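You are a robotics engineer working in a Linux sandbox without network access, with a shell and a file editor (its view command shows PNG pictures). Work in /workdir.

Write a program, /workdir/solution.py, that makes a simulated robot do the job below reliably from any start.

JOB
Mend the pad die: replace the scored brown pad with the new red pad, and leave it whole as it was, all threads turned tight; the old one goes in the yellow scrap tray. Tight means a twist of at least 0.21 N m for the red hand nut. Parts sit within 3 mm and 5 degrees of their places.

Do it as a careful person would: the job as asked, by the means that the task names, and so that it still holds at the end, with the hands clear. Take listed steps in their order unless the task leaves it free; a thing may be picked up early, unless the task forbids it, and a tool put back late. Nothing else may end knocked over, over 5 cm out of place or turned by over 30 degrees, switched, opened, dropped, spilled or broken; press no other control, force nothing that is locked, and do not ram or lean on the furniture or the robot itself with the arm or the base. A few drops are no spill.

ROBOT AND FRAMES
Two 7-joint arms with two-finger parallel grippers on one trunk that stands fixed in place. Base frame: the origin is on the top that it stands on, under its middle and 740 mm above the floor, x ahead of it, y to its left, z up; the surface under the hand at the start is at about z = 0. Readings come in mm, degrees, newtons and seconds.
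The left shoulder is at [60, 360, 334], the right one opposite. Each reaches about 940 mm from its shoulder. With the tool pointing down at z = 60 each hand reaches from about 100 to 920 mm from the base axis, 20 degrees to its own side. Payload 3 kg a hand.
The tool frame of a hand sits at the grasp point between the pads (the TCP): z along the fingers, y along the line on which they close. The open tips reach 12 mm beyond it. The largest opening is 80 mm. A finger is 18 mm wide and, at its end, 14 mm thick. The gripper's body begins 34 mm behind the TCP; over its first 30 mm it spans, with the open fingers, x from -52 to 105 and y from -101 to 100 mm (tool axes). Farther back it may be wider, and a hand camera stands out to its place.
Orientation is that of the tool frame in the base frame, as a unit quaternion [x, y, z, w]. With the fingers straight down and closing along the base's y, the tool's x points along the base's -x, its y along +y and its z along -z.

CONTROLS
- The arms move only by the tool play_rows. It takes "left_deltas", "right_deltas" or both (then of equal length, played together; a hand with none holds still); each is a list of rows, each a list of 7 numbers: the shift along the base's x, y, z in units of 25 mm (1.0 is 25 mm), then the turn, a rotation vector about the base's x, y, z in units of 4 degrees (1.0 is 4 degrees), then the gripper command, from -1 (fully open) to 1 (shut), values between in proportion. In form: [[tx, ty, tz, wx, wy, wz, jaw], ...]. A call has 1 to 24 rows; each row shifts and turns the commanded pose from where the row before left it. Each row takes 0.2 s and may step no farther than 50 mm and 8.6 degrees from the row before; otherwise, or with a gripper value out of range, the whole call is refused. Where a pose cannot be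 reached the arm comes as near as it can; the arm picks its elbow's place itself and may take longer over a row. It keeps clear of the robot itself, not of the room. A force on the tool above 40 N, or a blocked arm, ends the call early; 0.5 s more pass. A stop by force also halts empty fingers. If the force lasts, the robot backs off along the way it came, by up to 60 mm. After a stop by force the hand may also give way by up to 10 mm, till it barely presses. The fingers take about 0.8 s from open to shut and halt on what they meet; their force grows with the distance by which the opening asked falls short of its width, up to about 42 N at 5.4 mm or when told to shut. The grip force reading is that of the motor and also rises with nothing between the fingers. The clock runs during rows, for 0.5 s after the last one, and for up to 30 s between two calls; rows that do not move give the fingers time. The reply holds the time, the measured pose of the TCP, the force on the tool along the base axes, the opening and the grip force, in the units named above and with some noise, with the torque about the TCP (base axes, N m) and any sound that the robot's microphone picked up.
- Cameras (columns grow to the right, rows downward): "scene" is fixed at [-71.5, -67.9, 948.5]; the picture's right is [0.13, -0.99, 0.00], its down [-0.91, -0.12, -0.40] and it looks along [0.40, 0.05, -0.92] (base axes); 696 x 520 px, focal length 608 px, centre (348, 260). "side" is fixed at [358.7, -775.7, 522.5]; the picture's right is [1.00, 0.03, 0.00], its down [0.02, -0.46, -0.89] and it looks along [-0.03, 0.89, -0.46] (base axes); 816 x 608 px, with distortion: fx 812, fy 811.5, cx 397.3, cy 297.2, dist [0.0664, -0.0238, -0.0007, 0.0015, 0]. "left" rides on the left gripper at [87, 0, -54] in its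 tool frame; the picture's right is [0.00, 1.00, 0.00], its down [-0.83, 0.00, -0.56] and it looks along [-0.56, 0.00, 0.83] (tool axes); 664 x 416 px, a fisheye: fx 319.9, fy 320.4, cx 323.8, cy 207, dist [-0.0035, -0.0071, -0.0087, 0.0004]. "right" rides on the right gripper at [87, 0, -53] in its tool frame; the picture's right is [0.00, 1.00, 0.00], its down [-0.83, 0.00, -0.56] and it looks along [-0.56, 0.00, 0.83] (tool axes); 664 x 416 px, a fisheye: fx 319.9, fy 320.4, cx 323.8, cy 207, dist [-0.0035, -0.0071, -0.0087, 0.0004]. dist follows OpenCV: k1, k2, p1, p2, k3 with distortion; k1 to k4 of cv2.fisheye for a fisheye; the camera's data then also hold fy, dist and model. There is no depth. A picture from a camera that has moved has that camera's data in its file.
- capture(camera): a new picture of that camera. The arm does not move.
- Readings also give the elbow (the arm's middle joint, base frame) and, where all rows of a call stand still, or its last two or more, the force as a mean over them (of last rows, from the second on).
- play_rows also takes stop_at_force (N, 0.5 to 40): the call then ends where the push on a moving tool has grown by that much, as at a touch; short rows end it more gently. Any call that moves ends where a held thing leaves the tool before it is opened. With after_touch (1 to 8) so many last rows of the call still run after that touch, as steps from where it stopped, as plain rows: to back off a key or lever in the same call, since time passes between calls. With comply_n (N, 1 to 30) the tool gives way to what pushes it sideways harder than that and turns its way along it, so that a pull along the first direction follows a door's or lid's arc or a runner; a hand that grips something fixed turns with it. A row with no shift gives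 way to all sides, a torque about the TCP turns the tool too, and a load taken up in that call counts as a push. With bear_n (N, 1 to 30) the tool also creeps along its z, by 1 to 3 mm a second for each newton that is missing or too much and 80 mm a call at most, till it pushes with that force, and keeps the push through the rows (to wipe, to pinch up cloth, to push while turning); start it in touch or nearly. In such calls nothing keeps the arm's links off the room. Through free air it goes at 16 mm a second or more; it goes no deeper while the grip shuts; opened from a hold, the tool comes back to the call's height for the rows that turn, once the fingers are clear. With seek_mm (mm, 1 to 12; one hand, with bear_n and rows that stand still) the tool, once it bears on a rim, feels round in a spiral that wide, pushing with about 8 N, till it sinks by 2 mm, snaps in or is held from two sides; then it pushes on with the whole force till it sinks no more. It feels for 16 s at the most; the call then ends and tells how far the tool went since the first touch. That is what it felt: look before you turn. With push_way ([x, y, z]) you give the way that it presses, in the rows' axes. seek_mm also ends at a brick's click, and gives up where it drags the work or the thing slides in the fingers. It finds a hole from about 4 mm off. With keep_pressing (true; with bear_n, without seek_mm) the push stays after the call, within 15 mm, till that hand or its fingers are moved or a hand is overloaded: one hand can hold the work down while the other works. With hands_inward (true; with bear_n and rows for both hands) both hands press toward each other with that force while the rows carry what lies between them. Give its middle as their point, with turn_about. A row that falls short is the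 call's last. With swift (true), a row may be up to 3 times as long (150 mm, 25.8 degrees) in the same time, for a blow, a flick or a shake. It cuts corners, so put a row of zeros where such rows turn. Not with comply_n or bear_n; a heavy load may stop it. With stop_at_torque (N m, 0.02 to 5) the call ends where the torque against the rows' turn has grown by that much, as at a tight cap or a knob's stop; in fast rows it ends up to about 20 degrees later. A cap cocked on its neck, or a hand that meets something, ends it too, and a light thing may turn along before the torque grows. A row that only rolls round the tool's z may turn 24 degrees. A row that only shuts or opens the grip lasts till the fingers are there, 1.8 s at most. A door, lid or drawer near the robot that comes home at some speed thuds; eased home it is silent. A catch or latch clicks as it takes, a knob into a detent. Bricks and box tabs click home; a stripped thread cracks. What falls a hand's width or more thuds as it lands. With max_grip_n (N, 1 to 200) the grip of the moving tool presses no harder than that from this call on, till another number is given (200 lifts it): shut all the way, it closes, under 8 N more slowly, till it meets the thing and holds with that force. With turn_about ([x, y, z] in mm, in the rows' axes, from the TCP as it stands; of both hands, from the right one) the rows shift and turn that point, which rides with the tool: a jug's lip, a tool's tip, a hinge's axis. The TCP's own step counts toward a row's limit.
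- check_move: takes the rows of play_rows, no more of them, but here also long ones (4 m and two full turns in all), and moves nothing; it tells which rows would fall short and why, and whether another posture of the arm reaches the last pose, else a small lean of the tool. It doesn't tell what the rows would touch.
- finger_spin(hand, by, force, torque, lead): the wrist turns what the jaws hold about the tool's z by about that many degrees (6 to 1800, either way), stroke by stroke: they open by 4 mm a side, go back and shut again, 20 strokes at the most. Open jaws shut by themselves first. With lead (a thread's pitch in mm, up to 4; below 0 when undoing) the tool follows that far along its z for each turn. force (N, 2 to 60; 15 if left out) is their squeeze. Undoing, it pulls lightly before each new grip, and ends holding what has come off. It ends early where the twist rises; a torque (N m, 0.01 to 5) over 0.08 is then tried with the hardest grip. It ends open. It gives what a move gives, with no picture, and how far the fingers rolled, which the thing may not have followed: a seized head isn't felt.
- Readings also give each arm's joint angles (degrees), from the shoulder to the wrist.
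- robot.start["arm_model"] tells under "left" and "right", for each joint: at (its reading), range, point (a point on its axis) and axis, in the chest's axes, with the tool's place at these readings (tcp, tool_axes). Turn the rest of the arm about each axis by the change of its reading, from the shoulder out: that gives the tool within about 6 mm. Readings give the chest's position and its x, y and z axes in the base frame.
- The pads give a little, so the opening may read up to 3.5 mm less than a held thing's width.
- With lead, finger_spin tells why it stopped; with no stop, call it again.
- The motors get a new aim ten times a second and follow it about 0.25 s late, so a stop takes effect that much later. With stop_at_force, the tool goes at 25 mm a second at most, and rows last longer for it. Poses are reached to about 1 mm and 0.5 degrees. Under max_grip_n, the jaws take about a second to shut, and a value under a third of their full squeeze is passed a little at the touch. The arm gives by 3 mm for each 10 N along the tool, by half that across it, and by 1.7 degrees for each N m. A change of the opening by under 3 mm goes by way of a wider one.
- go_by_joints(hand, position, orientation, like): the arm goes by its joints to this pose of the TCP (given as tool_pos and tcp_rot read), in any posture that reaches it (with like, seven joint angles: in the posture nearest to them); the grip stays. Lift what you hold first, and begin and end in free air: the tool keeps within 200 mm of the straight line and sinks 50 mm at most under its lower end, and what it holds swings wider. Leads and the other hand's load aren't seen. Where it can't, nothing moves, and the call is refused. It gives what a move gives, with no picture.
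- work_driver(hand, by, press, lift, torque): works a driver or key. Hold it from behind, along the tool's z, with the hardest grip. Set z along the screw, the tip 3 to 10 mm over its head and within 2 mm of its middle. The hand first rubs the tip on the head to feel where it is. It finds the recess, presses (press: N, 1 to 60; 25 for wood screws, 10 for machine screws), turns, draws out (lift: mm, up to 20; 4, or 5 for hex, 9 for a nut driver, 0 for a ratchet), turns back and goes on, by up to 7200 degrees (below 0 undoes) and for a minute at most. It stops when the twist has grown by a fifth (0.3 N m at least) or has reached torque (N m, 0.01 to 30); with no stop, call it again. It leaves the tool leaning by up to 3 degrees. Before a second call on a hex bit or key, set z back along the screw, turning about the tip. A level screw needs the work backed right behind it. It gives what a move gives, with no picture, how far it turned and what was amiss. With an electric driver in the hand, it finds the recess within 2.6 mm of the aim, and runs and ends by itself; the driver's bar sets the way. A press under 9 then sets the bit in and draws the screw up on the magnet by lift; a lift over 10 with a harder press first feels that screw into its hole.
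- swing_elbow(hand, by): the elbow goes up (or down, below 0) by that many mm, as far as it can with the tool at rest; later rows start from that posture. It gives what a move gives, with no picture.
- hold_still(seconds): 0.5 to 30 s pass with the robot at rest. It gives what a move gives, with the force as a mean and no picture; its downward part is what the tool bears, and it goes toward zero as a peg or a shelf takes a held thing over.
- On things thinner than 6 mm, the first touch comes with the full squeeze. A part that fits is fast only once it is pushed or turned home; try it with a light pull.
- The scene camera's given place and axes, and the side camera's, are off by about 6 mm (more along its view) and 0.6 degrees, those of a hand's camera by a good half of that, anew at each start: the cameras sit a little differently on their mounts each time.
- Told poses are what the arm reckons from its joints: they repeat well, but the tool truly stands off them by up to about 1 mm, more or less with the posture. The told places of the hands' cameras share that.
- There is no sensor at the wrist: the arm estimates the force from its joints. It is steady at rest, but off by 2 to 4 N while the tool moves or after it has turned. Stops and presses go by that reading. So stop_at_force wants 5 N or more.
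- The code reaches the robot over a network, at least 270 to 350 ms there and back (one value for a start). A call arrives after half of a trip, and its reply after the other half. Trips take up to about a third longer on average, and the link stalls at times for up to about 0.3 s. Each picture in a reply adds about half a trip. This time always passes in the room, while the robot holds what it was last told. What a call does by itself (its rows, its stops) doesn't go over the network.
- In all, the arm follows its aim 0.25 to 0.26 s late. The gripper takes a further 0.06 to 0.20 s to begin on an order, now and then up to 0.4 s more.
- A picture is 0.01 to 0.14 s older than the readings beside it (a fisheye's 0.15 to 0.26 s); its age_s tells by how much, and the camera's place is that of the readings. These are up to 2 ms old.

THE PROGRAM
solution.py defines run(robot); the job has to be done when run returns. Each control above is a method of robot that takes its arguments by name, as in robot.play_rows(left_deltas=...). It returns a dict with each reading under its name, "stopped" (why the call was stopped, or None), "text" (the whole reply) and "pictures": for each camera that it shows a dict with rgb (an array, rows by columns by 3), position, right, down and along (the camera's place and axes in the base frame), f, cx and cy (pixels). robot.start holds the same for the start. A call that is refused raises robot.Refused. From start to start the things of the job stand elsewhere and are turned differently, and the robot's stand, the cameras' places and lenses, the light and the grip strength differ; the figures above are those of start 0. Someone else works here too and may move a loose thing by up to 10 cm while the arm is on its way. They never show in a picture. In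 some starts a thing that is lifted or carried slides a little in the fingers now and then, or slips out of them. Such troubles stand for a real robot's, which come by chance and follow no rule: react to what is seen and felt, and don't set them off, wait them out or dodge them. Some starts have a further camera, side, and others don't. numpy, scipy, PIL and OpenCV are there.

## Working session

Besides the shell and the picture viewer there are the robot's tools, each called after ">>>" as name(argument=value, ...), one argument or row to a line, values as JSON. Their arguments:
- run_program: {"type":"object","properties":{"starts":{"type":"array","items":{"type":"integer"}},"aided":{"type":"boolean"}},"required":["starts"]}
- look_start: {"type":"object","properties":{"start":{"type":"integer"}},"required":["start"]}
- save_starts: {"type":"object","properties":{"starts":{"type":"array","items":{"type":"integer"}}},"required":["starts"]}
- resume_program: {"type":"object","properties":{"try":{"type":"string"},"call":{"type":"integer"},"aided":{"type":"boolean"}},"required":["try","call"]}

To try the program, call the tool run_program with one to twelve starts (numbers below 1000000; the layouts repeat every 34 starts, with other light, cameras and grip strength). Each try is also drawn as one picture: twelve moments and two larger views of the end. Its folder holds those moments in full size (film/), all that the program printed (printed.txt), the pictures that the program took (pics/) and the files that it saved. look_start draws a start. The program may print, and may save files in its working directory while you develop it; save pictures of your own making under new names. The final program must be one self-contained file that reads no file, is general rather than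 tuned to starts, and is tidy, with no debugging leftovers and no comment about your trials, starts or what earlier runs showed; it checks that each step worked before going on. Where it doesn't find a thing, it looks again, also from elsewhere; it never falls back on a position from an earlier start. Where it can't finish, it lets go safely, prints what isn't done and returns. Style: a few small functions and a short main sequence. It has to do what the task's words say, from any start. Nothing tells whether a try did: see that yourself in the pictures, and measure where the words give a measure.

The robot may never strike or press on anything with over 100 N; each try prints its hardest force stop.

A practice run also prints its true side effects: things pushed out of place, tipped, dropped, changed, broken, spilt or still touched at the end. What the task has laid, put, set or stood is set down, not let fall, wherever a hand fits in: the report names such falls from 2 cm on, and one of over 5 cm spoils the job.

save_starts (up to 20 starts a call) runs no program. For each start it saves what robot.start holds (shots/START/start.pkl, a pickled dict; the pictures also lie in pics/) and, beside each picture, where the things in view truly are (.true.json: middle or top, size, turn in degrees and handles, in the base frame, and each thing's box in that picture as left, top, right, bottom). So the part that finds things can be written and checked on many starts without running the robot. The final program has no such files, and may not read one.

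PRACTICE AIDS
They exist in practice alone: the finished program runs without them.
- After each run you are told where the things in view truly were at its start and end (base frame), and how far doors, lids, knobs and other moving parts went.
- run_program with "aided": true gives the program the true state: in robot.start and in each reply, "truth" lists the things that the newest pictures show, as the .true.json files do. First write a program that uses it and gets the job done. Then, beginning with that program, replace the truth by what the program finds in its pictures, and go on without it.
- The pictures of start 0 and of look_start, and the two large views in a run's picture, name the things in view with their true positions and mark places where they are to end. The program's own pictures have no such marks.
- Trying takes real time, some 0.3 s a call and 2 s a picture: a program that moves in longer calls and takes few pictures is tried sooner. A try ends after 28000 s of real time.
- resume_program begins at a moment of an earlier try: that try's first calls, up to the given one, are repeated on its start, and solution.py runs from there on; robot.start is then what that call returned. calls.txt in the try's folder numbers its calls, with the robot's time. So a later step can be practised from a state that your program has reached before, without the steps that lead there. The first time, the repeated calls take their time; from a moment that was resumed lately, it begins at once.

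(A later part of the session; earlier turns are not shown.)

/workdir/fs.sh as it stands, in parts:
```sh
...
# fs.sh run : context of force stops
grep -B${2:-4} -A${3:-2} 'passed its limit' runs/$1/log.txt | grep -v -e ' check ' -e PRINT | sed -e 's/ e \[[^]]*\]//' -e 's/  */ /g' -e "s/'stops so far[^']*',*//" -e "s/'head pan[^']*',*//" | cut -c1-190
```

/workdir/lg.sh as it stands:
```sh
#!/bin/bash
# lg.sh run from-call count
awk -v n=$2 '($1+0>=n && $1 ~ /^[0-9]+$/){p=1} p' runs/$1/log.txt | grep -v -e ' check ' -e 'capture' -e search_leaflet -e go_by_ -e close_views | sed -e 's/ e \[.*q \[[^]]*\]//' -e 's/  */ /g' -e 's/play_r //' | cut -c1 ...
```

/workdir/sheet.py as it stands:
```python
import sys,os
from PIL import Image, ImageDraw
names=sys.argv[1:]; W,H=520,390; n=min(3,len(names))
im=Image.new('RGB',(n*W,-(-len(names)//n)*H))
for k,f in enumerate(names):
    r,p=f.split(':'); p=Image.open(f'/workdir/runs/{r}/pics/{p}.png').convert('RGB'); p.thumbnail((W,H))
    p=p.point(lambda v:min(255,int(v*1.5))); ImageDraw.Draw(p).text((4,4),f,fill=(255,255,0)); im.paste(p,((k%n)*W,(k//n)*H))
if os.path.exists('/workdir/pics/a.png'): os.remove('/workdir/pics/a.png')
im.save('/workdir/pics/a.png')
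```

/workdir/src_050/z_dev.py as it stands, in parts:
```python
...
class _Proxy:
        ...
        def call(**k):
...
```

```bash
cd /workdir; n=$(grep -n "===== scrap" runs/050_start180/log.txt | head -1 | cut -d: -f1); tail -n +$n runs/050_start180/log.txt | grep -v -e ' check ' -e search_leaflet -e go_by_ -e "seen_at [^b]" | sed -e 's/ e \[.*q \[[^]]*\]//' -e 's/  */ /g' -e 's/play_r //' -e "s/'stops so far[^']*',*//" | cut -c1-210 | head -64
```

```text
===== scrap ['brown pad']
203 t512 r 13 [330.5 110.3 330.1] [105.1 0. -0.2] o 67.7 F [-1 0 -1] 
205 capture scene
 choose brown pad right approach [ 0. 0. 13.] y180.0 t0.0 o42 goal [266.1 164.1 24. ] y-90.6 t0.0 (0.1s)
209 t524 r 13 [255.6 -60.7 122.1] [90.3 0.1 0.1] o 41.8 F [0 1 0] 
210 capture right
 seen_at brown pad [254. -60. 48.] y-91.7 t0.0 ov 0.94 ERR [-1. -0. 0.] y-1.7 truetilt 0 (0.1s)
211 t529 r 17 {'stop_at_force': 6} [254. -59.5 60.2] [88.3 -0.2 0.1] o 41.8 F [ 0 -1 0] 
212 capture right
 still_there brown pad True shown 0.89/0.97 (0.0s)
213 t531 r 2 [254.6 -59.8 60.5] [88.5 -0.3 0. ] o 21.8 F [ 2 -1 1] 
214 t534 r 10 {'stop_at_force': 20} [253.9 -59.4 100.1] [88.4 -0.2 0.1] o 2.6 F [ 1 0 -1] 
PRINT Trouble: the brown pad left the fingers.
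215 t536 r 2 [253.9 -59.5 100. ] [88.4 -0.2 0.1] o 15.2 F [ 1 0 -1] 
216 t537 r 3 [253.9 -59.6 160.6] [88.4 -0.2 0.1] o 15.2 F [0 1 0] 
217 t540 r 12 [330. 110.4 329.3] [104.5 0.2 0. ] o 15.2 F [ 0 0 -1] 
219 capture scene
220 capture scene
223 t554 l 21 [269.4 -60.5 119.5] [131.5 -0.2 -0.1] o 79.9 F [0 2 0] 
224 capture left
226 t559 l 16 [268.6 -61.3 119.9] [-148.7 -0.3 -0.1] o 79.9 F [ 0 4 -2] 
227 capture left
229 t564 l 16 [268.9 -60.4 120.3] [-68.4 0.6 0. ] o 79.9 F [ 0 2 -1] 
230 capture left
232 t569 l 16 [267.9 -60.9 120.1] [11.2 -0.4 0.2] o 79.9 F [ 1 -1 2] 
233 capture left
 close_views 4 (0.5s)
 search_fallen 0.90 [259.7 -60.1 52.9] y89.7 t27.3 ERR [-0.3 -0.1 -0.1] y-0.3 truetilt 28 (8.8s)
 hunt brown pad [259.7 -60.1 52.9] y-90.3 t27.3 ERR [-0.3 -0.1 -0.1] y-0.3 truetilt 28 (9.4s)
 choose brown pad left approach [-12. 0. 13.] y-0.0 t27.3 o67 goal [266.1 164.1 24. ] y59.4 t0.0 (2.7s)
240 t588 l 18 [266.1 -48. 124.3] [-90.5 -0. -0.3] o 67.0 F [ 1 2 -2] 
241 capture left
 seen_at brown pad [260. -59.4 52.9] y-90.4 t27.3 ov 0.95 ERR [-0. 0.6 -0.1] y-0.4 truetilt 28 (0.1s)
242 t592 l 16 {'stop_at_force': 6} [265.7 -47.4 63.8] [-90.4 0. 0.2] o 67.0 F [-1 0 2] 
243 capture left
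 seen_at brown pad [259.8 -59.3 52.9] y-90.4 t27.3 ov 0.91 ERR [-0.2 0.7 -0.1] y-0.4 truetilt 28 (0.1s)
 still_there brown pad True shown 0.91/0.95 (0.1s)
244 t595 l 2 [261.7 -48.2 67.1] [-90.6 -0. -0.6] o 26.6 F [-15 1 10] 
245 t597 l 10 {'stop_at_force': 20} [262.3 -47.3 77.5] [-90.4 -0. -0.6] o 21.8 F [1 0 0] [ 'stopped in row 5 (left hand): the force on the tool passed its limit at 40 N (the readings are from after the stop); t
246 t598 l 4 {'stop_at_force': 6} [262.2 -47.2 77.5] [-90.4 -0. -0.6] o 21.8 F [0 0 1] [ "stopped in row 2 (left hand): the force on the tool changed by as much as was asked; the commanded pose now lies on the 
247 t600 l 2 [262.2 -47.2 77.4] [-90.4 -0. -0.6] o 67.3 F [0 0 0] []
248 t602 l 3 [262.3 -47. 137.9] [-90.4 -0. -0.6] o 67.3 F [ 0 -2 -1] []
PRINT Trouble: the brown pad sticks.
249 t604 l 10 [ 329.9 -110.7 329.8] [-105.1 0.1 -0.2] o 67.3 F [0 0 1] []
251 capture scene
 seen_at brown pad [242. -64.9 66. ] y-89.9 t28.0 ov 0.92 ERR [-1. -4.9 14. ] y0.1 truetilt 59 (0.2s)
 choose brown pad right approach [12. -0. 13.] y-180.0 t28.0 o67 goal [266.1 164.1 24. ] y-60.6 t0.0 (2.2s)
255 t619 r 13 [248.6 -77.3 137.9] [90. -0.1 -0.2] o 67.0 F [ 0 1 -1] []
256 capture right
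 seen_at brown pad [244.4 -63.3 66. ] y-90.5 t28.0 ov 0.87 ERR [ 1.4 -3.3 14. ] y-0.5 truetilt 59 (0.2s)
 choose brown pad right approach [-12. 0. 13.] y-180.0 t28.0 o67 goal [266.1 164.1 24. ] y-60.6 t0.0 (1.8s)
259 t625 r 6 [238.1 -50.6 137.8] [89.5 -0.1 0.2] o 67.0 F [1 0 0] []
260 capture right
 seen_at brown pad [242.7 -63.3 66. ] y-91.9 t28.0 ov 0.87 ERR [-0.3 -3.3 14. ] y-1.9 truetilt 59 (0.1s)
261 t630 r 17 {'stop_at_force': 6} [237. -51.3 76.9] [88.1 -0. -0.3] o 67.0 F [-2 1 -2] []
262 capture right
 seen_at brown pad [243.4 -63. 66. ] y-90.5 t28.0 ov 0.85 ERR [ 0.4 -3. 14. ] y-0.5 truetilt 59 (0.1s)
 still_there brown pad True shown 0.99/0.99 (0.1s)
263 t632 r 2 [237. -51.3 77.1] [88.1 -0. -0.3] o 0.0 F [-1 1 -1] []
264 t634 r 2 [237. -51.3 77.1] [88.1 -0. -0.3] o 67.0 F [-1 1 -1] []
265 t635 r 3 [237.5 -51.3 136.9] [88.1 -0. -0.3] o 67.0 F [ 1 0 -2] []
PRINT Trouble: the fingers did not close rightly on the brown pad.
266 t639 r 12 [330.2 109.8 329.8] [105.1 0.5 0.2] o 67.0 F [ 0 1 -1] []
268 capture scene
```

```bash
cd /workdir && ./lg.sh 050_start180 278 200 | grep -v -e "seen_at" -e still_there -e ' 33[01]\.[0-9]*\]' -e ' 329\.[0-9]*\]'| sed -e "s/'stops so far[^']*',*//" | cut -c1-170 | head -34; cat > pv.py <<'E'
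"""pv.py run call... -> sheet of the pictures taken at these dev-log call numbers"""
import sys,pickle,glob,os
run=sys.argv[1]; F=[f.split('/')[-1][:-4] for f in sorted(glob.glob(f'/workdir/runs/{run}/pics/*.png'),key=lambda f:int(f.split('/')[-1].split('_')[0])) if '/000_' not in f]
C=[int(l.split()[0]) for l in open(f'/workdir/runs/{run}/log.txt') if ' capture ' in l]
os.system('python /workdir/sheet.py '+' '.join(f'{run}:{F[C.index(int(n))]}' for n in sys.argv[2:]))
E
grep capture runs/050_start180/log.txt | tail -14 | tr '\n' ';'; python pv.py 050_start180 210 227 241 251 260 $(grep capture runs/050_start180/log.txt | tail -2 | head -1 | cut -d' ' -f1)
```

```text
278 t662 l 16 [264.4 -61.3 120.1] [-69.2 -0.2 0.1] o 79.9 F [-1 -2 1] []
281 t667 l 16 [264.7 -61.2 120.1] [11. 0.2 -0.1] o 79.9 F [-3 -4 3] []
 search_fallen 0.97 [253. -59.7 48.6] y-89.7 t73.2 ERR [-0. 0.3 -0.4] y0.3 truetilt 73 (8.3s)
 hunt brown pad [253. -59.7 48.6] y-89.7 t73.2 ERR [-0. 0.3 -0.4] y0.3 truetilt 73 (8.9s)
 choose None (1.2s)
 choose None (0.1s)
 choose brown pad left approach [32. 7. 0.] y-0.1 t75.5 o68 goal [253. -59.7 88.6] y-89.7 t73.2 (0.1s)
285 t689 l 22 [254.9 -91.9 115.6] [-90.1 29.7 -0.1] o 68.1 F [-1 0 0] []
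287 t694 l 17 {'stop_at_force': 6} [255. -91.9 55.2] [-89.7 30.1 0.3] o 68.1 F [-1 -1 2] []
289 t696 l 2 [254.2 -91.8 55.3] [-90. 30. 0.] o 45.1 F [-4 0 3] []
290 t698 l 10 {'stop_at_force': 20} [254.4 -91.8 55.4] [-90.2 29.8 -0.4] o 45.1 F [ 0 -1 -1] [ "stopped in row 3 (left hand): the force on the tool changed by as
291 t699 l 2 {'stop_at_force': 6} [254.2 -91.8 55.2] [-89.8 30.1 0.3] o 44.8 F [-3 2 1] []
292 t701 l 2 [255.1 -91.9 55. ] [-89.6 30.1 0.9] o 67.7 F [1 2 0] []
293 t702 l 3 [255.1 -91.5 115.9] [-89.5 30.1 0.9] o 67.7 F [0 1 0] []
PRINT Trouble: the brown pad sticks.
 choose None (1.1s)
 choose None (0.1s)
 choose brown pad right approach [-32. 7. 0.] y-179.9 t75.7 o68 goal [252.2 -59.8 88.5] y-90.3 t73.4 (0.1s)
300 t723 r 12 [254.3 -27.8 115.7] [90.2 29.9 0.3] o 67.7 F [0 1 0] []
302 t728 r 17 {'stop_at_force': 6} [254.7 -27.3 55.1] [90. 29.9 -0.2] o 67.7 F [-1 -1 -1] []
304 t734 r 2 [254.3 -27.4 55.2] [89.8 29.7 0. ] o 44.8 F [-3 -1 1] []
305 t736 r 10 {'stop_at_force': 20} [254.3 -27.5 55.4] [90. 29.8 0.2] o 44.8 F [-1 0 0] [ "stopped in row 3 (right hand): the force on the tool changed by as muc
306 t737 r 2 {'stop_at_force': 6} [254.3 -27.5 55.3] [89.9 29.7 -0.1] o 44.8 F [-3 0 0] []
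307 t739 r 2 [255.2 -27.6 55.2] [89.6 29.7 -0.7] o 67.7 F [-1 1 0] []
308 t740 r 3 [254.7 -27. 115.1] [89.6 29.7 -0.7] o 67.7 F [ 1 0 -1] []
PRINT Trouble: the brown pad sticks.
 choose None (1.0s)
 choose None (0.1s)
 choose brown pad right approach [-12. 7. 0.] y-179.7 t78.4 o68 goal [252.1 -59.7 88.4] y-90.9 t73.5 (0.1s)
315 t761 r 13 [254.2 -47.7 115.8] [90.4 44.6 0.6] o 67.7 F [ 0 -1 0] []
317 t766 r 17 {'stop_at_force': 6} [255.3 -47.5 63.9] [89.9 44.8 -0.1] o 67.7 F [0 0 0] [ "stopped in row 16 (right hand): the force on the tool changed by as mu
318 t768 r 3 [255. -47.6 124.2] [89.9 44.8 -0.1] o 67.7 F [0 0 0] []
 choose None (0.4s)
319 t772 r 13 [330.5 109.7 330. ] [105.1 0. -0.2] o 67.7 F [0 2 0] []
273 capture left;276 capture left;279 capture left;282 capture left;286 capture left;288 capture left;296 capture scene;301 capture right;303 capture right;311 capture scene;316 capture right;325 capture left;331 capture left;333 capture left;
```

View /workdir/pics/a.png

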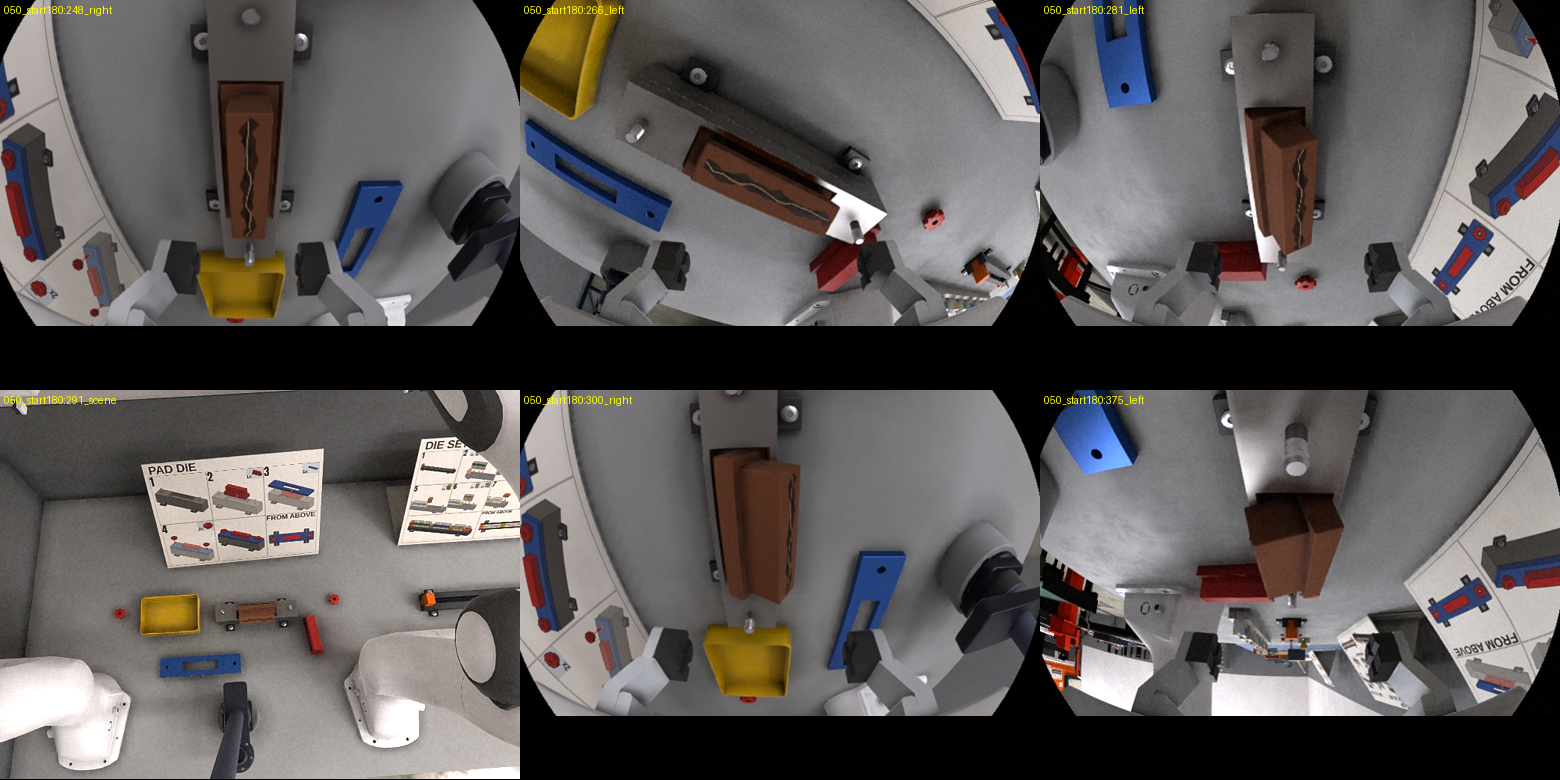

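```bash
cd /workdir && ls && wc -l src/*.py solution.py
```

```text
__pycache__
build.py
calls.pkl
cam.py
ed.py
explib.py
fs.sh
layouts.txt
lg.sh
mont.py
o1.txt
o2.txt
pics
pv.py
replay.py
runs
sheet.py
shots
solution.py
solution_040.py
src
src_019
src_022
src_028
src_034
src_040
src_050
start0
t1.py
t2.py
t241.py
t3.py
t4.py
t5.pkl
t5.py
t_b.py
t_base.py
t_c.py
t_d.py
t_dims.py
t_e.py
t_f.py
t_g.py
t_hid.py
t_moved.py
t_plan.py
t_scene.py
t_seat.py
t_seen.py
t_show.py
tl.py
vis.py
vision.pkl
x1.py
x2.py
x3.py
xb.py
   156 src/a_geometry.py
    93 src/b_models.py
   329 src/c_vision.py
   165 src/d_arm.py
   239 src/e_bench.py
   458 src/f_handling.py
    88 src/g_job.py
   127 src/z_dev.py
  1528 solution.py
  3183 total
```

```bash
cd /workdir && cat src/f_handling.py src/g_job.py
```

```text
# ---------------------------------------------------------------- planning a grasp

MOST_LEAN = 62          # of the tool from straight down
FINGERTIPS = np.array(ring(-9, 9, -1, 1, 12))

LEANS = (0, -15, 15, -30, 30, -45, 45)

# The tool's pose in the part's frame and the width between the fingers: first as they come round
# the part, then once they have squared it.
Hold = collections.namedtuple("Hold", "cost approach span grasp width")
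Plan = collections.namedtuple("Plan", "arm hold opening goal release")

# Room round the hand, beside the fingers, and the height that unknown things are taken to have.
Clearance = collections.namedtuple("Clearance", "cost margin extras unknown_height")
ROOMY = Clearance(0, 8, (20, 14), 90)
SNUG = Clearance(8, 2, (20, 14, 10), 62)
TIGHT = Clearance(40, 0.5, (20, 14, 10, 6), 0)


def holds(part, leans=(0,), most_slant=46):
    """Ways to take a part as it lies, with the fingers closing along a level line."""
    kind, found = part.kind, []
    for (grip, width), turn, shift, lean in itertools.product(
            kind.grips, range(0, 360, kind.period), kind.shifts, leans):
        tool = part.at @ pose(yaw=turn) @ grip @ pose(shift, pitch=lean) @ FINGERS_DOWN
        slant = np.degrees(np.arcsin(np.clip(tool[2, 1], -1, 1)))
        if abs(slant) < most_slant and tilt_of(tool @ FINGERS_DOWN) < MOST_LEAN:
            tool = raised(tool, max(1.5 - transform(tool, FINGERTIPS)[:, 2].min(), 0))
            approach = inv(part.at) @ moved(tool, turn=-slant * pose(yaw=yaw_of(tool))[:3, 0])
            _, across, deep = transform(inv(approach), kind.shape.points).T
            found.append(Hold((shift / 10) ** 2 + (lean / 8) ** 2 + abs(slant),
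                              approach, max(width, int(2 * abs(across[deep < 12]).max())),
                              inv(part.at) @ tool if abs(slant) < 15 else approach, width))
    return found


def alike(kind, at, cost=0):
    """(cost, pose) for a goal, and for the goals turned from it that look the same."""
    return [(cost * (turn > 0), at @ pose(yaw=turn)) for turn in range(0, 360, kind.period)]


def free_spots(bench, part, lie=UPRIGHT):
    """(cost, pose) for places on the bare table where a part can wait, and be taken up again."""
    shape, (grip, width), others = part.kind.shape, part.kind.grips[0], bench.placed(part)
    if part.kind is NUT and bench.on_die(bench.keeper):
        others += [(KEEPER.shape, at) for _, at in free_spots(bench, bench.keeper)[:1]]
    spots = []
    for x, y, turn in itertools.product(
            range(130, 521, 30), range(-300, 391, 30), range(0, part.kind.period, 45)):
        at = shape.standing(pose(x, y, yaw=yaw_of(bench.die) + turn), 0)
        room = bench.table.room(transform(at, shape.points))
        if room > 12 and all(norm((x, y) - arm.shoulder) > 225 for arm in bench.arms):
            room = min(room, gap((shape, at), others))
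            cost = (norm((x, y) - part.at[:2, 3]) / 50 + max(x - bench.die[0, 3], 0) / 25
                    + (max(55 - room, 0) / 15) ** 2 + bool(turn)
                    + min(arm.strain(arm.over((x, y, 0))) for arm in bench.arms))
            spots += [(cost, goal) for _, goal in alike(part.kind, at) if room > 12]
    roomy = ((cost, shape.standing(at @ lie, 0))
             for clearance in (ROOMY, SNUG) for cost, at in sorted(spots, key=first)
             if finger_opening(bench, part, at @ grip @ FINGERS_DOWN, width, clearance))
    return list(itertools.islice(roomy, 64))


def finger_opening(bench, part, tool, span, clearance):
    """How wide to open round a part at this tool pose; None if the hand can't come down to it."""
    shut, others = hand_shape(span), bench.obstacles(part)
    if transform(tool, shut.corners)[:, 2].min() > 0 and gap((shut, tool), others) > 0:
        for extra in clearance.extras:
            opening = min(span + extra, 80)
            hand = hand_shape(opening, clearance.margin)
            points = transform(tool, hand.points)
            if (bench.table.room(points[points[:, 2] < clearance.unknown_height]) > 0
                    and all(gap((hand, raised(tool, z)), others) > 0 for z in range(0, 50, 9))):
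                return opening
    return None


def choose(bench, part, arms, ways, goals):
    """The easiest plan, clear and in reach, for taking a part to one of the goals, or None."""
    options, openings, in_reach = [], {}, {}
    for arm, hold in itertools.product(arms, ways):
        cost = hold.cost + arm.strain(part.at @ hold.approach)
        for goal_cost, goal in goals:
            if tilt_of(goal @ hold.grasp @ FINGERS_DOWN) < MOST_LEAN:
                total = cost + goal_cost + arm.strain(goal @ hold.grasp)
                options += [(total + clearance.cost, clearance, arm, hold, goal)
                            for clearance in (ROOMY, SNUG, TIGHT)]

    def opening_at(tool, span, clearance):
        key = tool.tobytes(), clearance
        if key not in openings:
            openings[key] = finger_opening(bench, part, tool, span, clearance)
        return openings[key]

    def reachable(arm, tool):
        key = arm, tool.tobytes()
        if key not in in_reach:
            in_reach[key] = arm.can_reach(raised(tool, LOOK_HEIGHT), tool)
        return in_reach[key]

    for _, clearance, arm, hold, goal in sorted(options, key=first):
        start, end = part.at @ hold.approach, goal @ hold.grasp
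        opening = arm.opening if arm.load else opening_at(start, hold.span, clearance)
        release = opening and opening_at(end, hold.span, clearance)
        if release and (arm.load or reachable(arm, start)) and reachable(arm, end):
            return Plan(arm, hold, opening, goal, release)
    return None


# ---------------------------------------------------------------- picking up and setting down

def look_at(bench, part, view):
    seen = bench.seen_at(part, view)
    if seen is None:
        part.lose()
        raise Trouble(f"the {part.name} is not where it was")
    part.at = seen


def still_there(bench, part, view):
    """False if a picture with a free view of a loose part's place does not show it there."""
    points = transform(part.at, part.kind.shape.points)
    in_view, unhidden = (view.shows(points, others).mean() for others in ([], bench.placed(part)))
    if bench.on_die(part) or unhidden < max(0.3, 0.9 * in_view):
        return True
    seen = bench.seen_at(part, view)
    return seen is not None and near(seen, part.at, 3 if part.kind is NUT else 8, 25)


def reach_for(bench, part, goals, ways=holds):
    """Bring open fingers round a part, following it if it moves; gives the plan, or None."""
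    arms = bench.arms
    for _ in range(5):
        untried = [hold for hold in ways(part)
                   if not any(near(part.at @ hold.approach, at, 10, 20) for at in part.tried)]
        plan = choose(bench, part, arms, untried, goals())
        if not plan and arms is bench.arms:
            return None
        if not plan:
            bench.park()
            arms = bench.arms
            continue
        arm, planned = plan.arm, part.at
        arms, arm.jaw = [arm], 1 - plan.opening / 40
        bench.travel(arm, raised(planned @ plan.hold.approach, LOOK_HEIGHT))
        part.tried.append(planned @ plan.hold.approach)
        look_at(bench, part, arm.view())
        if not near(part.at, planned, 4, 25 if part.kind is NUT else 4):
            part.tried.pop()
        elif arm.feel_to(part.at @ plan.hold.approach) or not still_there(bench, part, arm.view()):
            arm.go(raised(arm.tool, LOOK_HEIGHT))
        else:
            return plan
    raise Trouble(f"the fingers did not get round the {part.name}")


def check_hold(bench, arm, view):
    """See how the held part sits in the fingers now."""
    part, view = arm.load, view.ignoring(bench.lookalikes(arm.load))
    slide = part.kind.slide if tilt_of(arm.grasp @ FINGERS_DOWN) < 10 else Kind.slide
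    part.at = fit([view], part.kind, part.at, bench.placed(part), slide,
                  steps=(24, 12, 6, 3, 3), axes=arm.tool[:3, :3])
    arm.grasp = inv(part.at) @ arm.tool


def take(bench, part, plan):
    """Close the fingers that stand round a part, and lift it."""
    arm = plan.arm
    if part.kind is NUT and bench.on_die(part):
        unscrew(bench, arm, part)
    arm.set_jaws(0)
    if not plan.hold.width - 4 < arm.opening < plan.hold.span + 4:
        arm.release(plan.opening)
        if not bench.on_die(part):
            part.lose()
        raise Trouble(f"the fingers did not close rightly on the {part.name}")
    arm.load, arm.grasp, low = part, plan.hold.grasp, arm.tool
    if arm.play(arm.rows([raised(low, LIFT)], step=5), stop_at_force=20):
        arm.feel_to(low)
        arm.release(plan.opening)
        raise Trouble(f"the {part.name} sticks")
    part.tried.clear()
    check_hold(bench, arm, arm.view())
    return arm


def pick_up(bench, part, goals):
    """Take a part so that it can go to one of the goals; gives the arm that holds it."""
    for _ in range(5):
        plan = reach_for(bench, part, goals)
        if plan:
            return take(bench, part, plan)
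        make_handier(bench, part)
    raise Trouble(f"the {part.name} does not come to lie handily")


def lower(bench, arm, goals):
    """Carry the held part to one of its goals and lower it until it rests there; gives the plan."""
    part = arm.load
    for _ in range(4):
        hold = Hold(0, arm.grasp, round(arm.opening), arm.grasp, round(arm.opening))
        plan = choose(bench, part, [arm], [hold], [(cost + 50 * short, raised(at, short))
                                                   for cost, at in goals() for short in (0, 5)])
        if not plan:
            raise Trouble(f"there is no clear way to set the {part.name} down")
        bench.travel(arm, raised(plan.goal @ arm.grasp, LIFT))
        view = arm.view()
        check_hold(bench, arm, view)
        if bench.track(view, part):
            continue
        arm.go(raised(plan.goal @ arm.grasp, LIFT - 8))
        arm.feel_to(plan.goal @ arm.grasp)
        if part.at[2, 3] - plan.goal[2, 3] > 6 and part.kind is not NUT:
            arm.play([[0] * 6 + [arm.jaw]] * 2, bear_n=8, seek_mm=4, push_way=[0, 0, -1])
        if abs(part.at[2, 3] - plan.goal[2, 3]) < 8:
            part.at = plan.goal
            return plan
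        arm.go(at_height(arm.tool, (plan.goal @ arm.grasp)[2, 3] + LIFT))
    raise Trouble(f"the {part.name} does not go down into its place")


def set_down(bench, arm, goals):
    arm.release(lower(bench, arm, goals).release)


def check_seated(bench, part, view):
    """See that a part on the die sits where it is taken to be."""
    seated, proud = (bench.likeness(part, raised(part.at, z), view) for z in (0, 6))
    if seated < max(0.65, proud - 0.04):
        raise Trouble(f"the {part.name} is not in its seat")


def transfer(bench, part, goals):
    """Move a part to one of the goals, and see that it has stayed there."""
    arm = pick_up(bench, part, goals)
    set_down(bench, arm, goals)
    check = check_seated if bench.on_die(part) else look_at
    check(bench, part, arm.view())


# ---------------------------------------------------------------- parts that lie awkwardly

MEETING_PLACE = pose(470, -60, 420)     # where one hand passes a part to the other
STAND_OFF = pose(z=-120)


def second_grasps(kind, grasp, width):
    """Grasps from the part's top that leave room for a hand that has it already."""
    (grip, top_width), giver = kind.grips[0], [(hand_shape(width + 20), grasp)]
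    grasps = [pose(yaw=turn) @ grip @ place @ FINGERS_DOWN
              for place in (UPRIGHT, pose(kind.shifts[-1], pitch=45))
              for turn in range(0, 360, kind.period)]
    return (at for at in grasps if gap((hand_shape(top_width + 20), at), giver) > 4)


def meeting_pose(giver, taker, grasp):
    """The part's pose in the air at which each hand comes from its own side, its wrist at ease."""
    toward_giver, toward_taker = -giver.grasp[:3, 2], -grasp[:3, 2]
    at = np.eye(4)
    at[:3, :3] = Rotation.align_vectors(
        [(0, giver.sign, 1), (0, taker.sign, 1), (0, 0, 0.01)],
        [toward_giver, toward_taker, grasp[:3, 0]])[0].as_matrix()
    return min((MEETING_PLACE @ pose(pitch=spin) @ at for spin in (0, -30, 30)), key=lambda at: max(
        abs(giver.posture(at @ giver.grasp)[6] + 45), abs(taker.posture(at @ grasp)[6] + 45), 130))


def hand_over(bench, giver):
    """Pass the held part to the other hand, which takes it by its top; gives that arm."""
    part, taker = giver.load, bench.arms[giver is bench.arms[0]]
    grasp = next(second_grasps(part.kind, giver.grasp, round(giver.opening)), None)
    if grasp is None:
        raise Trouble(f"the {part.name} cannot be passed on")
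    at, width = meeting_pose(giver, taker, grasp), part.kind.grips[0][1]
    bench.travel(giver, giver.gate)
    taker.set_jaws(width + 20)
    try:
        giver.swing_to(at @ giver.grasp)
        taker.swing_to(at @ grasp @ STAND_OFF)
        check_hold(bench, giver, giver.view())
        if taker.play(taker.straight_rows(part.at @ grasp), stop_at_force=8):
            raise Trouble(f"the other hand did not get round the {part.name}")
        taker.set_jaws(0)
        if abs(taker.opening - width) > 4:
            taker.set_jaws(width + 20)
            raise Trouble(f"the other hand did not close rightly on the {part.name}")
        giver.load, taker.load, taker.grasp = None, part, grasp
        giver.set_jaws(giver.opening + 20)
    finally:
        for arm in sorted(bench.arms, key=lambda arm: arm.load is part):
            if not arm.load and not near(arm.tool, arm.rest, 10, 5):
                arm.play(arm.straight_rows(arm.tool @ STAND_OFF))
            arm.swing_to(arm.gate if arm.load else arm.rest)
    check_hold(bench, taker, taker.view())
    return taker


def presses(part):
    """(cost, tool pose) for ways to set shut fingers on top of a part."""
    for shift, yaw, lean in itertools.product(
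            part.kind.shifts, range(0, 360, 20), (0, -15, -30, 45)):
        above = transform(part.at, np.array([shift, 0, 0])) + (0, 0, 100)
        depth = part.kind.shape.depth(part.at, above, np.array([0, 0, -1]))
        if np.isfinite(depth):
            tip = pose(*above - (0, 0, depth), yaw, lean) @ FINGERS_DOWN
            yield (shift / 5) ** 2 + (lean / 10) ** 2, tip @ pose(9 * np.sign(lean), 0, -12)


def slides(bench, part):
    """(cost, shift) for free ways along which a part can slide to where a hand fits round it."""
    shape, others, ways = part.kind.shape, bench.placed(part), holds(part)
    for bearing in range(0, 360, 20):
        for distance in range(15, 181, 15):
            shift = pose(yaw=bearing)[:3, 0] * distance
            at = moved(part.at, shift)
            room = bench.table.room(transform(at, shape.points))
            if not room or gap((shape, raised(at, 3)), others) < 1:
                break
            fitting = sum(bool(finger_opening(bench, part, at @ hold.approach, hold.span, SNUG))
                          for hold in ways)
            if fitting:
                way_to_die = distance + norm((at - bench.die)[:2, 3])
                yield way_to_die / 20 - 30 * fitting / len(ways), shift


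def choose_drag(bench, part):
    """The easiest (arm, tool pose, shift) for dragging a part that is clear and in reach."""
    starts = [(cost + arm.strain(tool), arm, tool) for cost, tool in presses(part)
              if finger_opening(bench, part, tool, 0, SNUG) for arm in bench.arms]
    starts = ((cost, arm, tool) for cost, arm, tool in sorted(starts, key=first)[:100]
              if arm.can_reach(raised(tool, LIFT), tool))
    options = [(cost + more, arm, tool, shift) for (cost, arm, tool), (more, shift)
               in itertools.product(itertools.islice(starts, 12), slides(bench, part))]
    for _, arm, tool, shift in sorted(options, key=first):
        route = [moved(tool, shift * k) for k in (0, 0.5, 1)]
        if all(finger_opening(bench, part, at, 0, SNUG) for at in route) and arm.can_reach(*route):
            return arm, tool, shift
    raise Trouble(f"no hand has a clear way with the {part.name}")


def drag_clear(bench, part):
    """Press lightly on a part that no hand gets round, and slide it out."""
    arm, tool, shift = choose_drag(bench, part)
    arm.jaw = 0.9
    bench.travel(arm, raised(tool, LIFT))
    if still_there(bench, part, arm.view()):
        arm.feel_to(raised(tool, -3))
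        if near(arm.tool, tool, 5, 3):
            arm.play(arm.straight_rows(moved(arm.tool, shift)), bear_n=5, push_way=[0, 0, -1])
        arm.go(raised(arm.tool, LIFT))


def make_handier(bench, part):
    """Bring a part that lies awkwardly a step nearer to standing upright on a free spot."""

    def any_hold(part):
        return holds(part, LEANS)

    def passable_hold(part):
        return [hold for hold in holds(part, LEANS, most_slant=23)
                if next(second_grasps(part.kind, hold.grasp, hold.width), None) is not None]

    def upright():
        return free_spots(bench, part)

    def lifted():
        return [(0, raised(part.at, LIFT))]

    def as_it_lies():
        return free_spots(bench, part, lie_of(part.at))

    if plan := reach_for(bench, part, upright, any_hold):
        set_down(bench, take(bench, part, plan), upright)
    elif tilt_of(part.at) > 30 and (plan := reach_for(bench, part, lifted, passable_hold)):
        set_down(bench, hand_over(bench, take(bench, part, plan)), upright)
    elif plan := reach_for(bench, part, as_it_lies, any_hold):
        set_down(bench, take(bench, part, plan), as_it_lies)
    else:
        drag_clear(bench, part)
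    part.lose()
    bench.survey()


# ---------------------------------------------------------------- the nuts

STROKE = 180
STROKE_RISE = PITCH * STROKE / 360
NUT_GRIP_HEIGHT, NUT_OPENING = NUT.grips[0][0][2, 3], 40


def seat_under(bench, nut):
    seats = [bench.die @ seat for seat in NUT_SEATS]
    return min(seats, key=lambda at: norm(difference(at, nut.at)[0]))


def regrip(arm, seat, height, turn):
    """Open the fingers and turn them round a nut that stands so high over its seat."""
    tool = arm.over(seat[:3, 3] + (0, 0, height + NUT_GRIP_HEIGHT), turn)
    arm.jaw = 1 - NUT_OPENING / 40
    if tilt_of(arm.tool @ FINGERS_DOWN) < 2:
        arm.roll(turn - arm.wrist(arm.tool)[1])
    if not near(arm.tool, tool, 0.8, 0.7):
        arm.go(tool)
    arm.jaw = 1


def thread_holds(arm):
    """Pull lightly at the gripped nut; if it holds, the hand is eased back."""
    before = arm.tool[2, 3]
    arm.play([[0, 0, 1.5 / 25, 0, 0, 0, 1]] * 2 + [[0] * 6 + [1]])
    held = arm.tool[2, 3] - before < 2
    if held:
        arm.play([[0, 0, -3 / 25, 0, 0, 0, 1]])
    return held


def unscrew(bench, arm, nut):
    """Turn a nut up its stud until it comes free in the fingers."""
    seat = seat_under(bench, nut)
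    height = np.clip(nut.at[2, 3] - seat[2, 3], 0, THREAD_LENGTH)
    for _ in range(24):
        regrip(arm, seat, height, -STROKE / 2)
        arm.roll(STROKE, STROKE_RISE)
        height = min(height + STROKE_RISE, THREAD_LENGTH)
        nut.at = raised(seat, height)
        if height == THREAD_LENGTH and not thread_holds(arm):
            return
    nut.lose()
    raise Trouble(f"the {nut.name} does not come off")


def screw_down(bench, arm, nut):
    """Start the held nut on its stud and run it down to just over its seat."""
    seat, height = seat_under(bench, nut), THREAD_LENGTH
    if tilt_of(arm.grasp @ FINGERS_DOWN) > 4 or norm(arm.grasp[:2, 3]) > 1.5:
        raise Trouble(f"the {nut.name} sits askew in the fingers")
    for stroke in range(11):
        if stroke:
            regrip(arm, seat, height, STROKE / 2)
        arm.roll(-STROKE, -STROKE_RISE)
        height -= STROKE_RISE
        if not stroke and not thread_holds(arm):
            raise Trouble(f"the {nut.name} has not caught the thread")
        nut.at, arm.load = raised(seat, height), None


def tighten(bench, arm, nut):
    seat = seat_under(bench, nut)
    for twist in (TWISTS[0],) * 2 + (TWISTS[1],) * 2:
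        regrip(arm, seat, 0, STROKE / 2)
        reply = arm.robot.finger_spin(hand=arm.side, by=360, force=25, torque=twist, lead=PITCH)
        arm.read(reply)
        if "torque asked for" in (reply["stopped"] or ""):
            nut.at = seat
            arm.release(arm.opening)
            return check_seated(bench, nut, arm.view())
    raise Trouble(f"the {nut.name} does not get tight")


# ---------------------------------------------------------------- the job

def set_aside(bench, part):
    bench.survey()
    transfer(bench, part, lambda: free_spots(bench, part))


def in_tray(bench, part):
    corners = transform(inv(bench.tray.at) @ part.at, part.kind.shape.corners)
    return np.all(abs(corners) < (76, 51, 33))


def scrap(bench, pad):
    def goals():
        return [(abs(wrapped(yaw, 180)),
                 pad.kind.shape.standing(bench.tray.at @ pose(yaw=yaw) @ lie, TRAY_FLOOR))
                for lie in pad.kind.lies[:3] for yaw in (-30, 0, 30, 150, 180, 210)]

    bench.survey()
    if not in_tray(bench, pad):
        transfer(bench, pad, goals)
    if not in_tray(bench, pad):
        raise Trouble(f"the {pad.name} is not in the tray")


def install(bench, part, seat):
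    bench.survey()
    transfer(bench, part, lambda: alike(part.kind, bench.die @ seat, 20 * (part.kind is KEEPER)))


def fasten(bench, nut, seat):
    bench.survey()
    on_stud = raised(bench.die @ seat, THREAD_LENGTH)
    arm = pick_up(bench, nut, lambda: alike(NUT, on_stud))
    wound_back = yaw_of(arm.over(on_stud[:3, 3], STROKE / 2) @ inv(arm.grasp))
    lower(bench, arm, lambda: [(0, pose(*on_stud[:3, 3], wound_back))])
    screw_down(bench, arm, nut)
    tighten(bench, arm, nut)


def lower_anywhere(bench, arm):
    """Lower the held part onto a free spot, or else onto what is right below."""
    part, lie = arm.load, lie_of(arm.load.at)
    try:
        lower(bench, arm, lambda: free_spots(bench, part) + free_spots(bench, part, lie))
    except (Trouble, bench.robot.Refused):
        if arm.load:
            arm.feel_to(part.kind.shape.standing(part.at, -1) @ arm.grasp)
            part.lose()


def free_hands(bench):
    for arm in bench.arms:
        if arm.load:
            lower_anywhere(bench, arm)
        if arm.jaw == 1:
            arm.release(arm.opening + 12)


def succeeds(bench, step, *things):
    for _ in range(6):
        try:
            free_hands(bench)
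            step(bench, *things)
            return True
        except (Trouble, bench.robot.Refused) as trouble:
            print(f"Trouble: {trouble}.")
    return False


def run(robot):
    bench = Bench(robot)
    steps = [("find the die", find_die),
             ("find the tray and the red pad", find_loose_things),
             *[(f"take off the {nut.name}", set_aside, nut) for nut in bench.nuts],
             ("take off the keeper plate", set_aside, bench.keeper),
             ("lay the brown pad in the tray", scrap, bench.old_pad),
             ("put in the red pad", install, bench.new_pad, PAD_SEAT),
             ("put on the keeper plate", install, bench.keeper, KEEPER_SEAT),
             *[(f"screw the {nut.name} tight", fasten, nut, seat)
               for nut, seat in zip(bench.nuts, NUT_SEATS)],
             ("see that the brown pad is still in the tray", scrap, bench.old_pad)]
    while steps and succeeds(bench, *steps[0][1:]):
        steps.pop(0)
    succeeds(bench, Bench.park)
    print("Not done: " + "; ".join(step[0] for step in steps) if steps else "The die is mended.")
```

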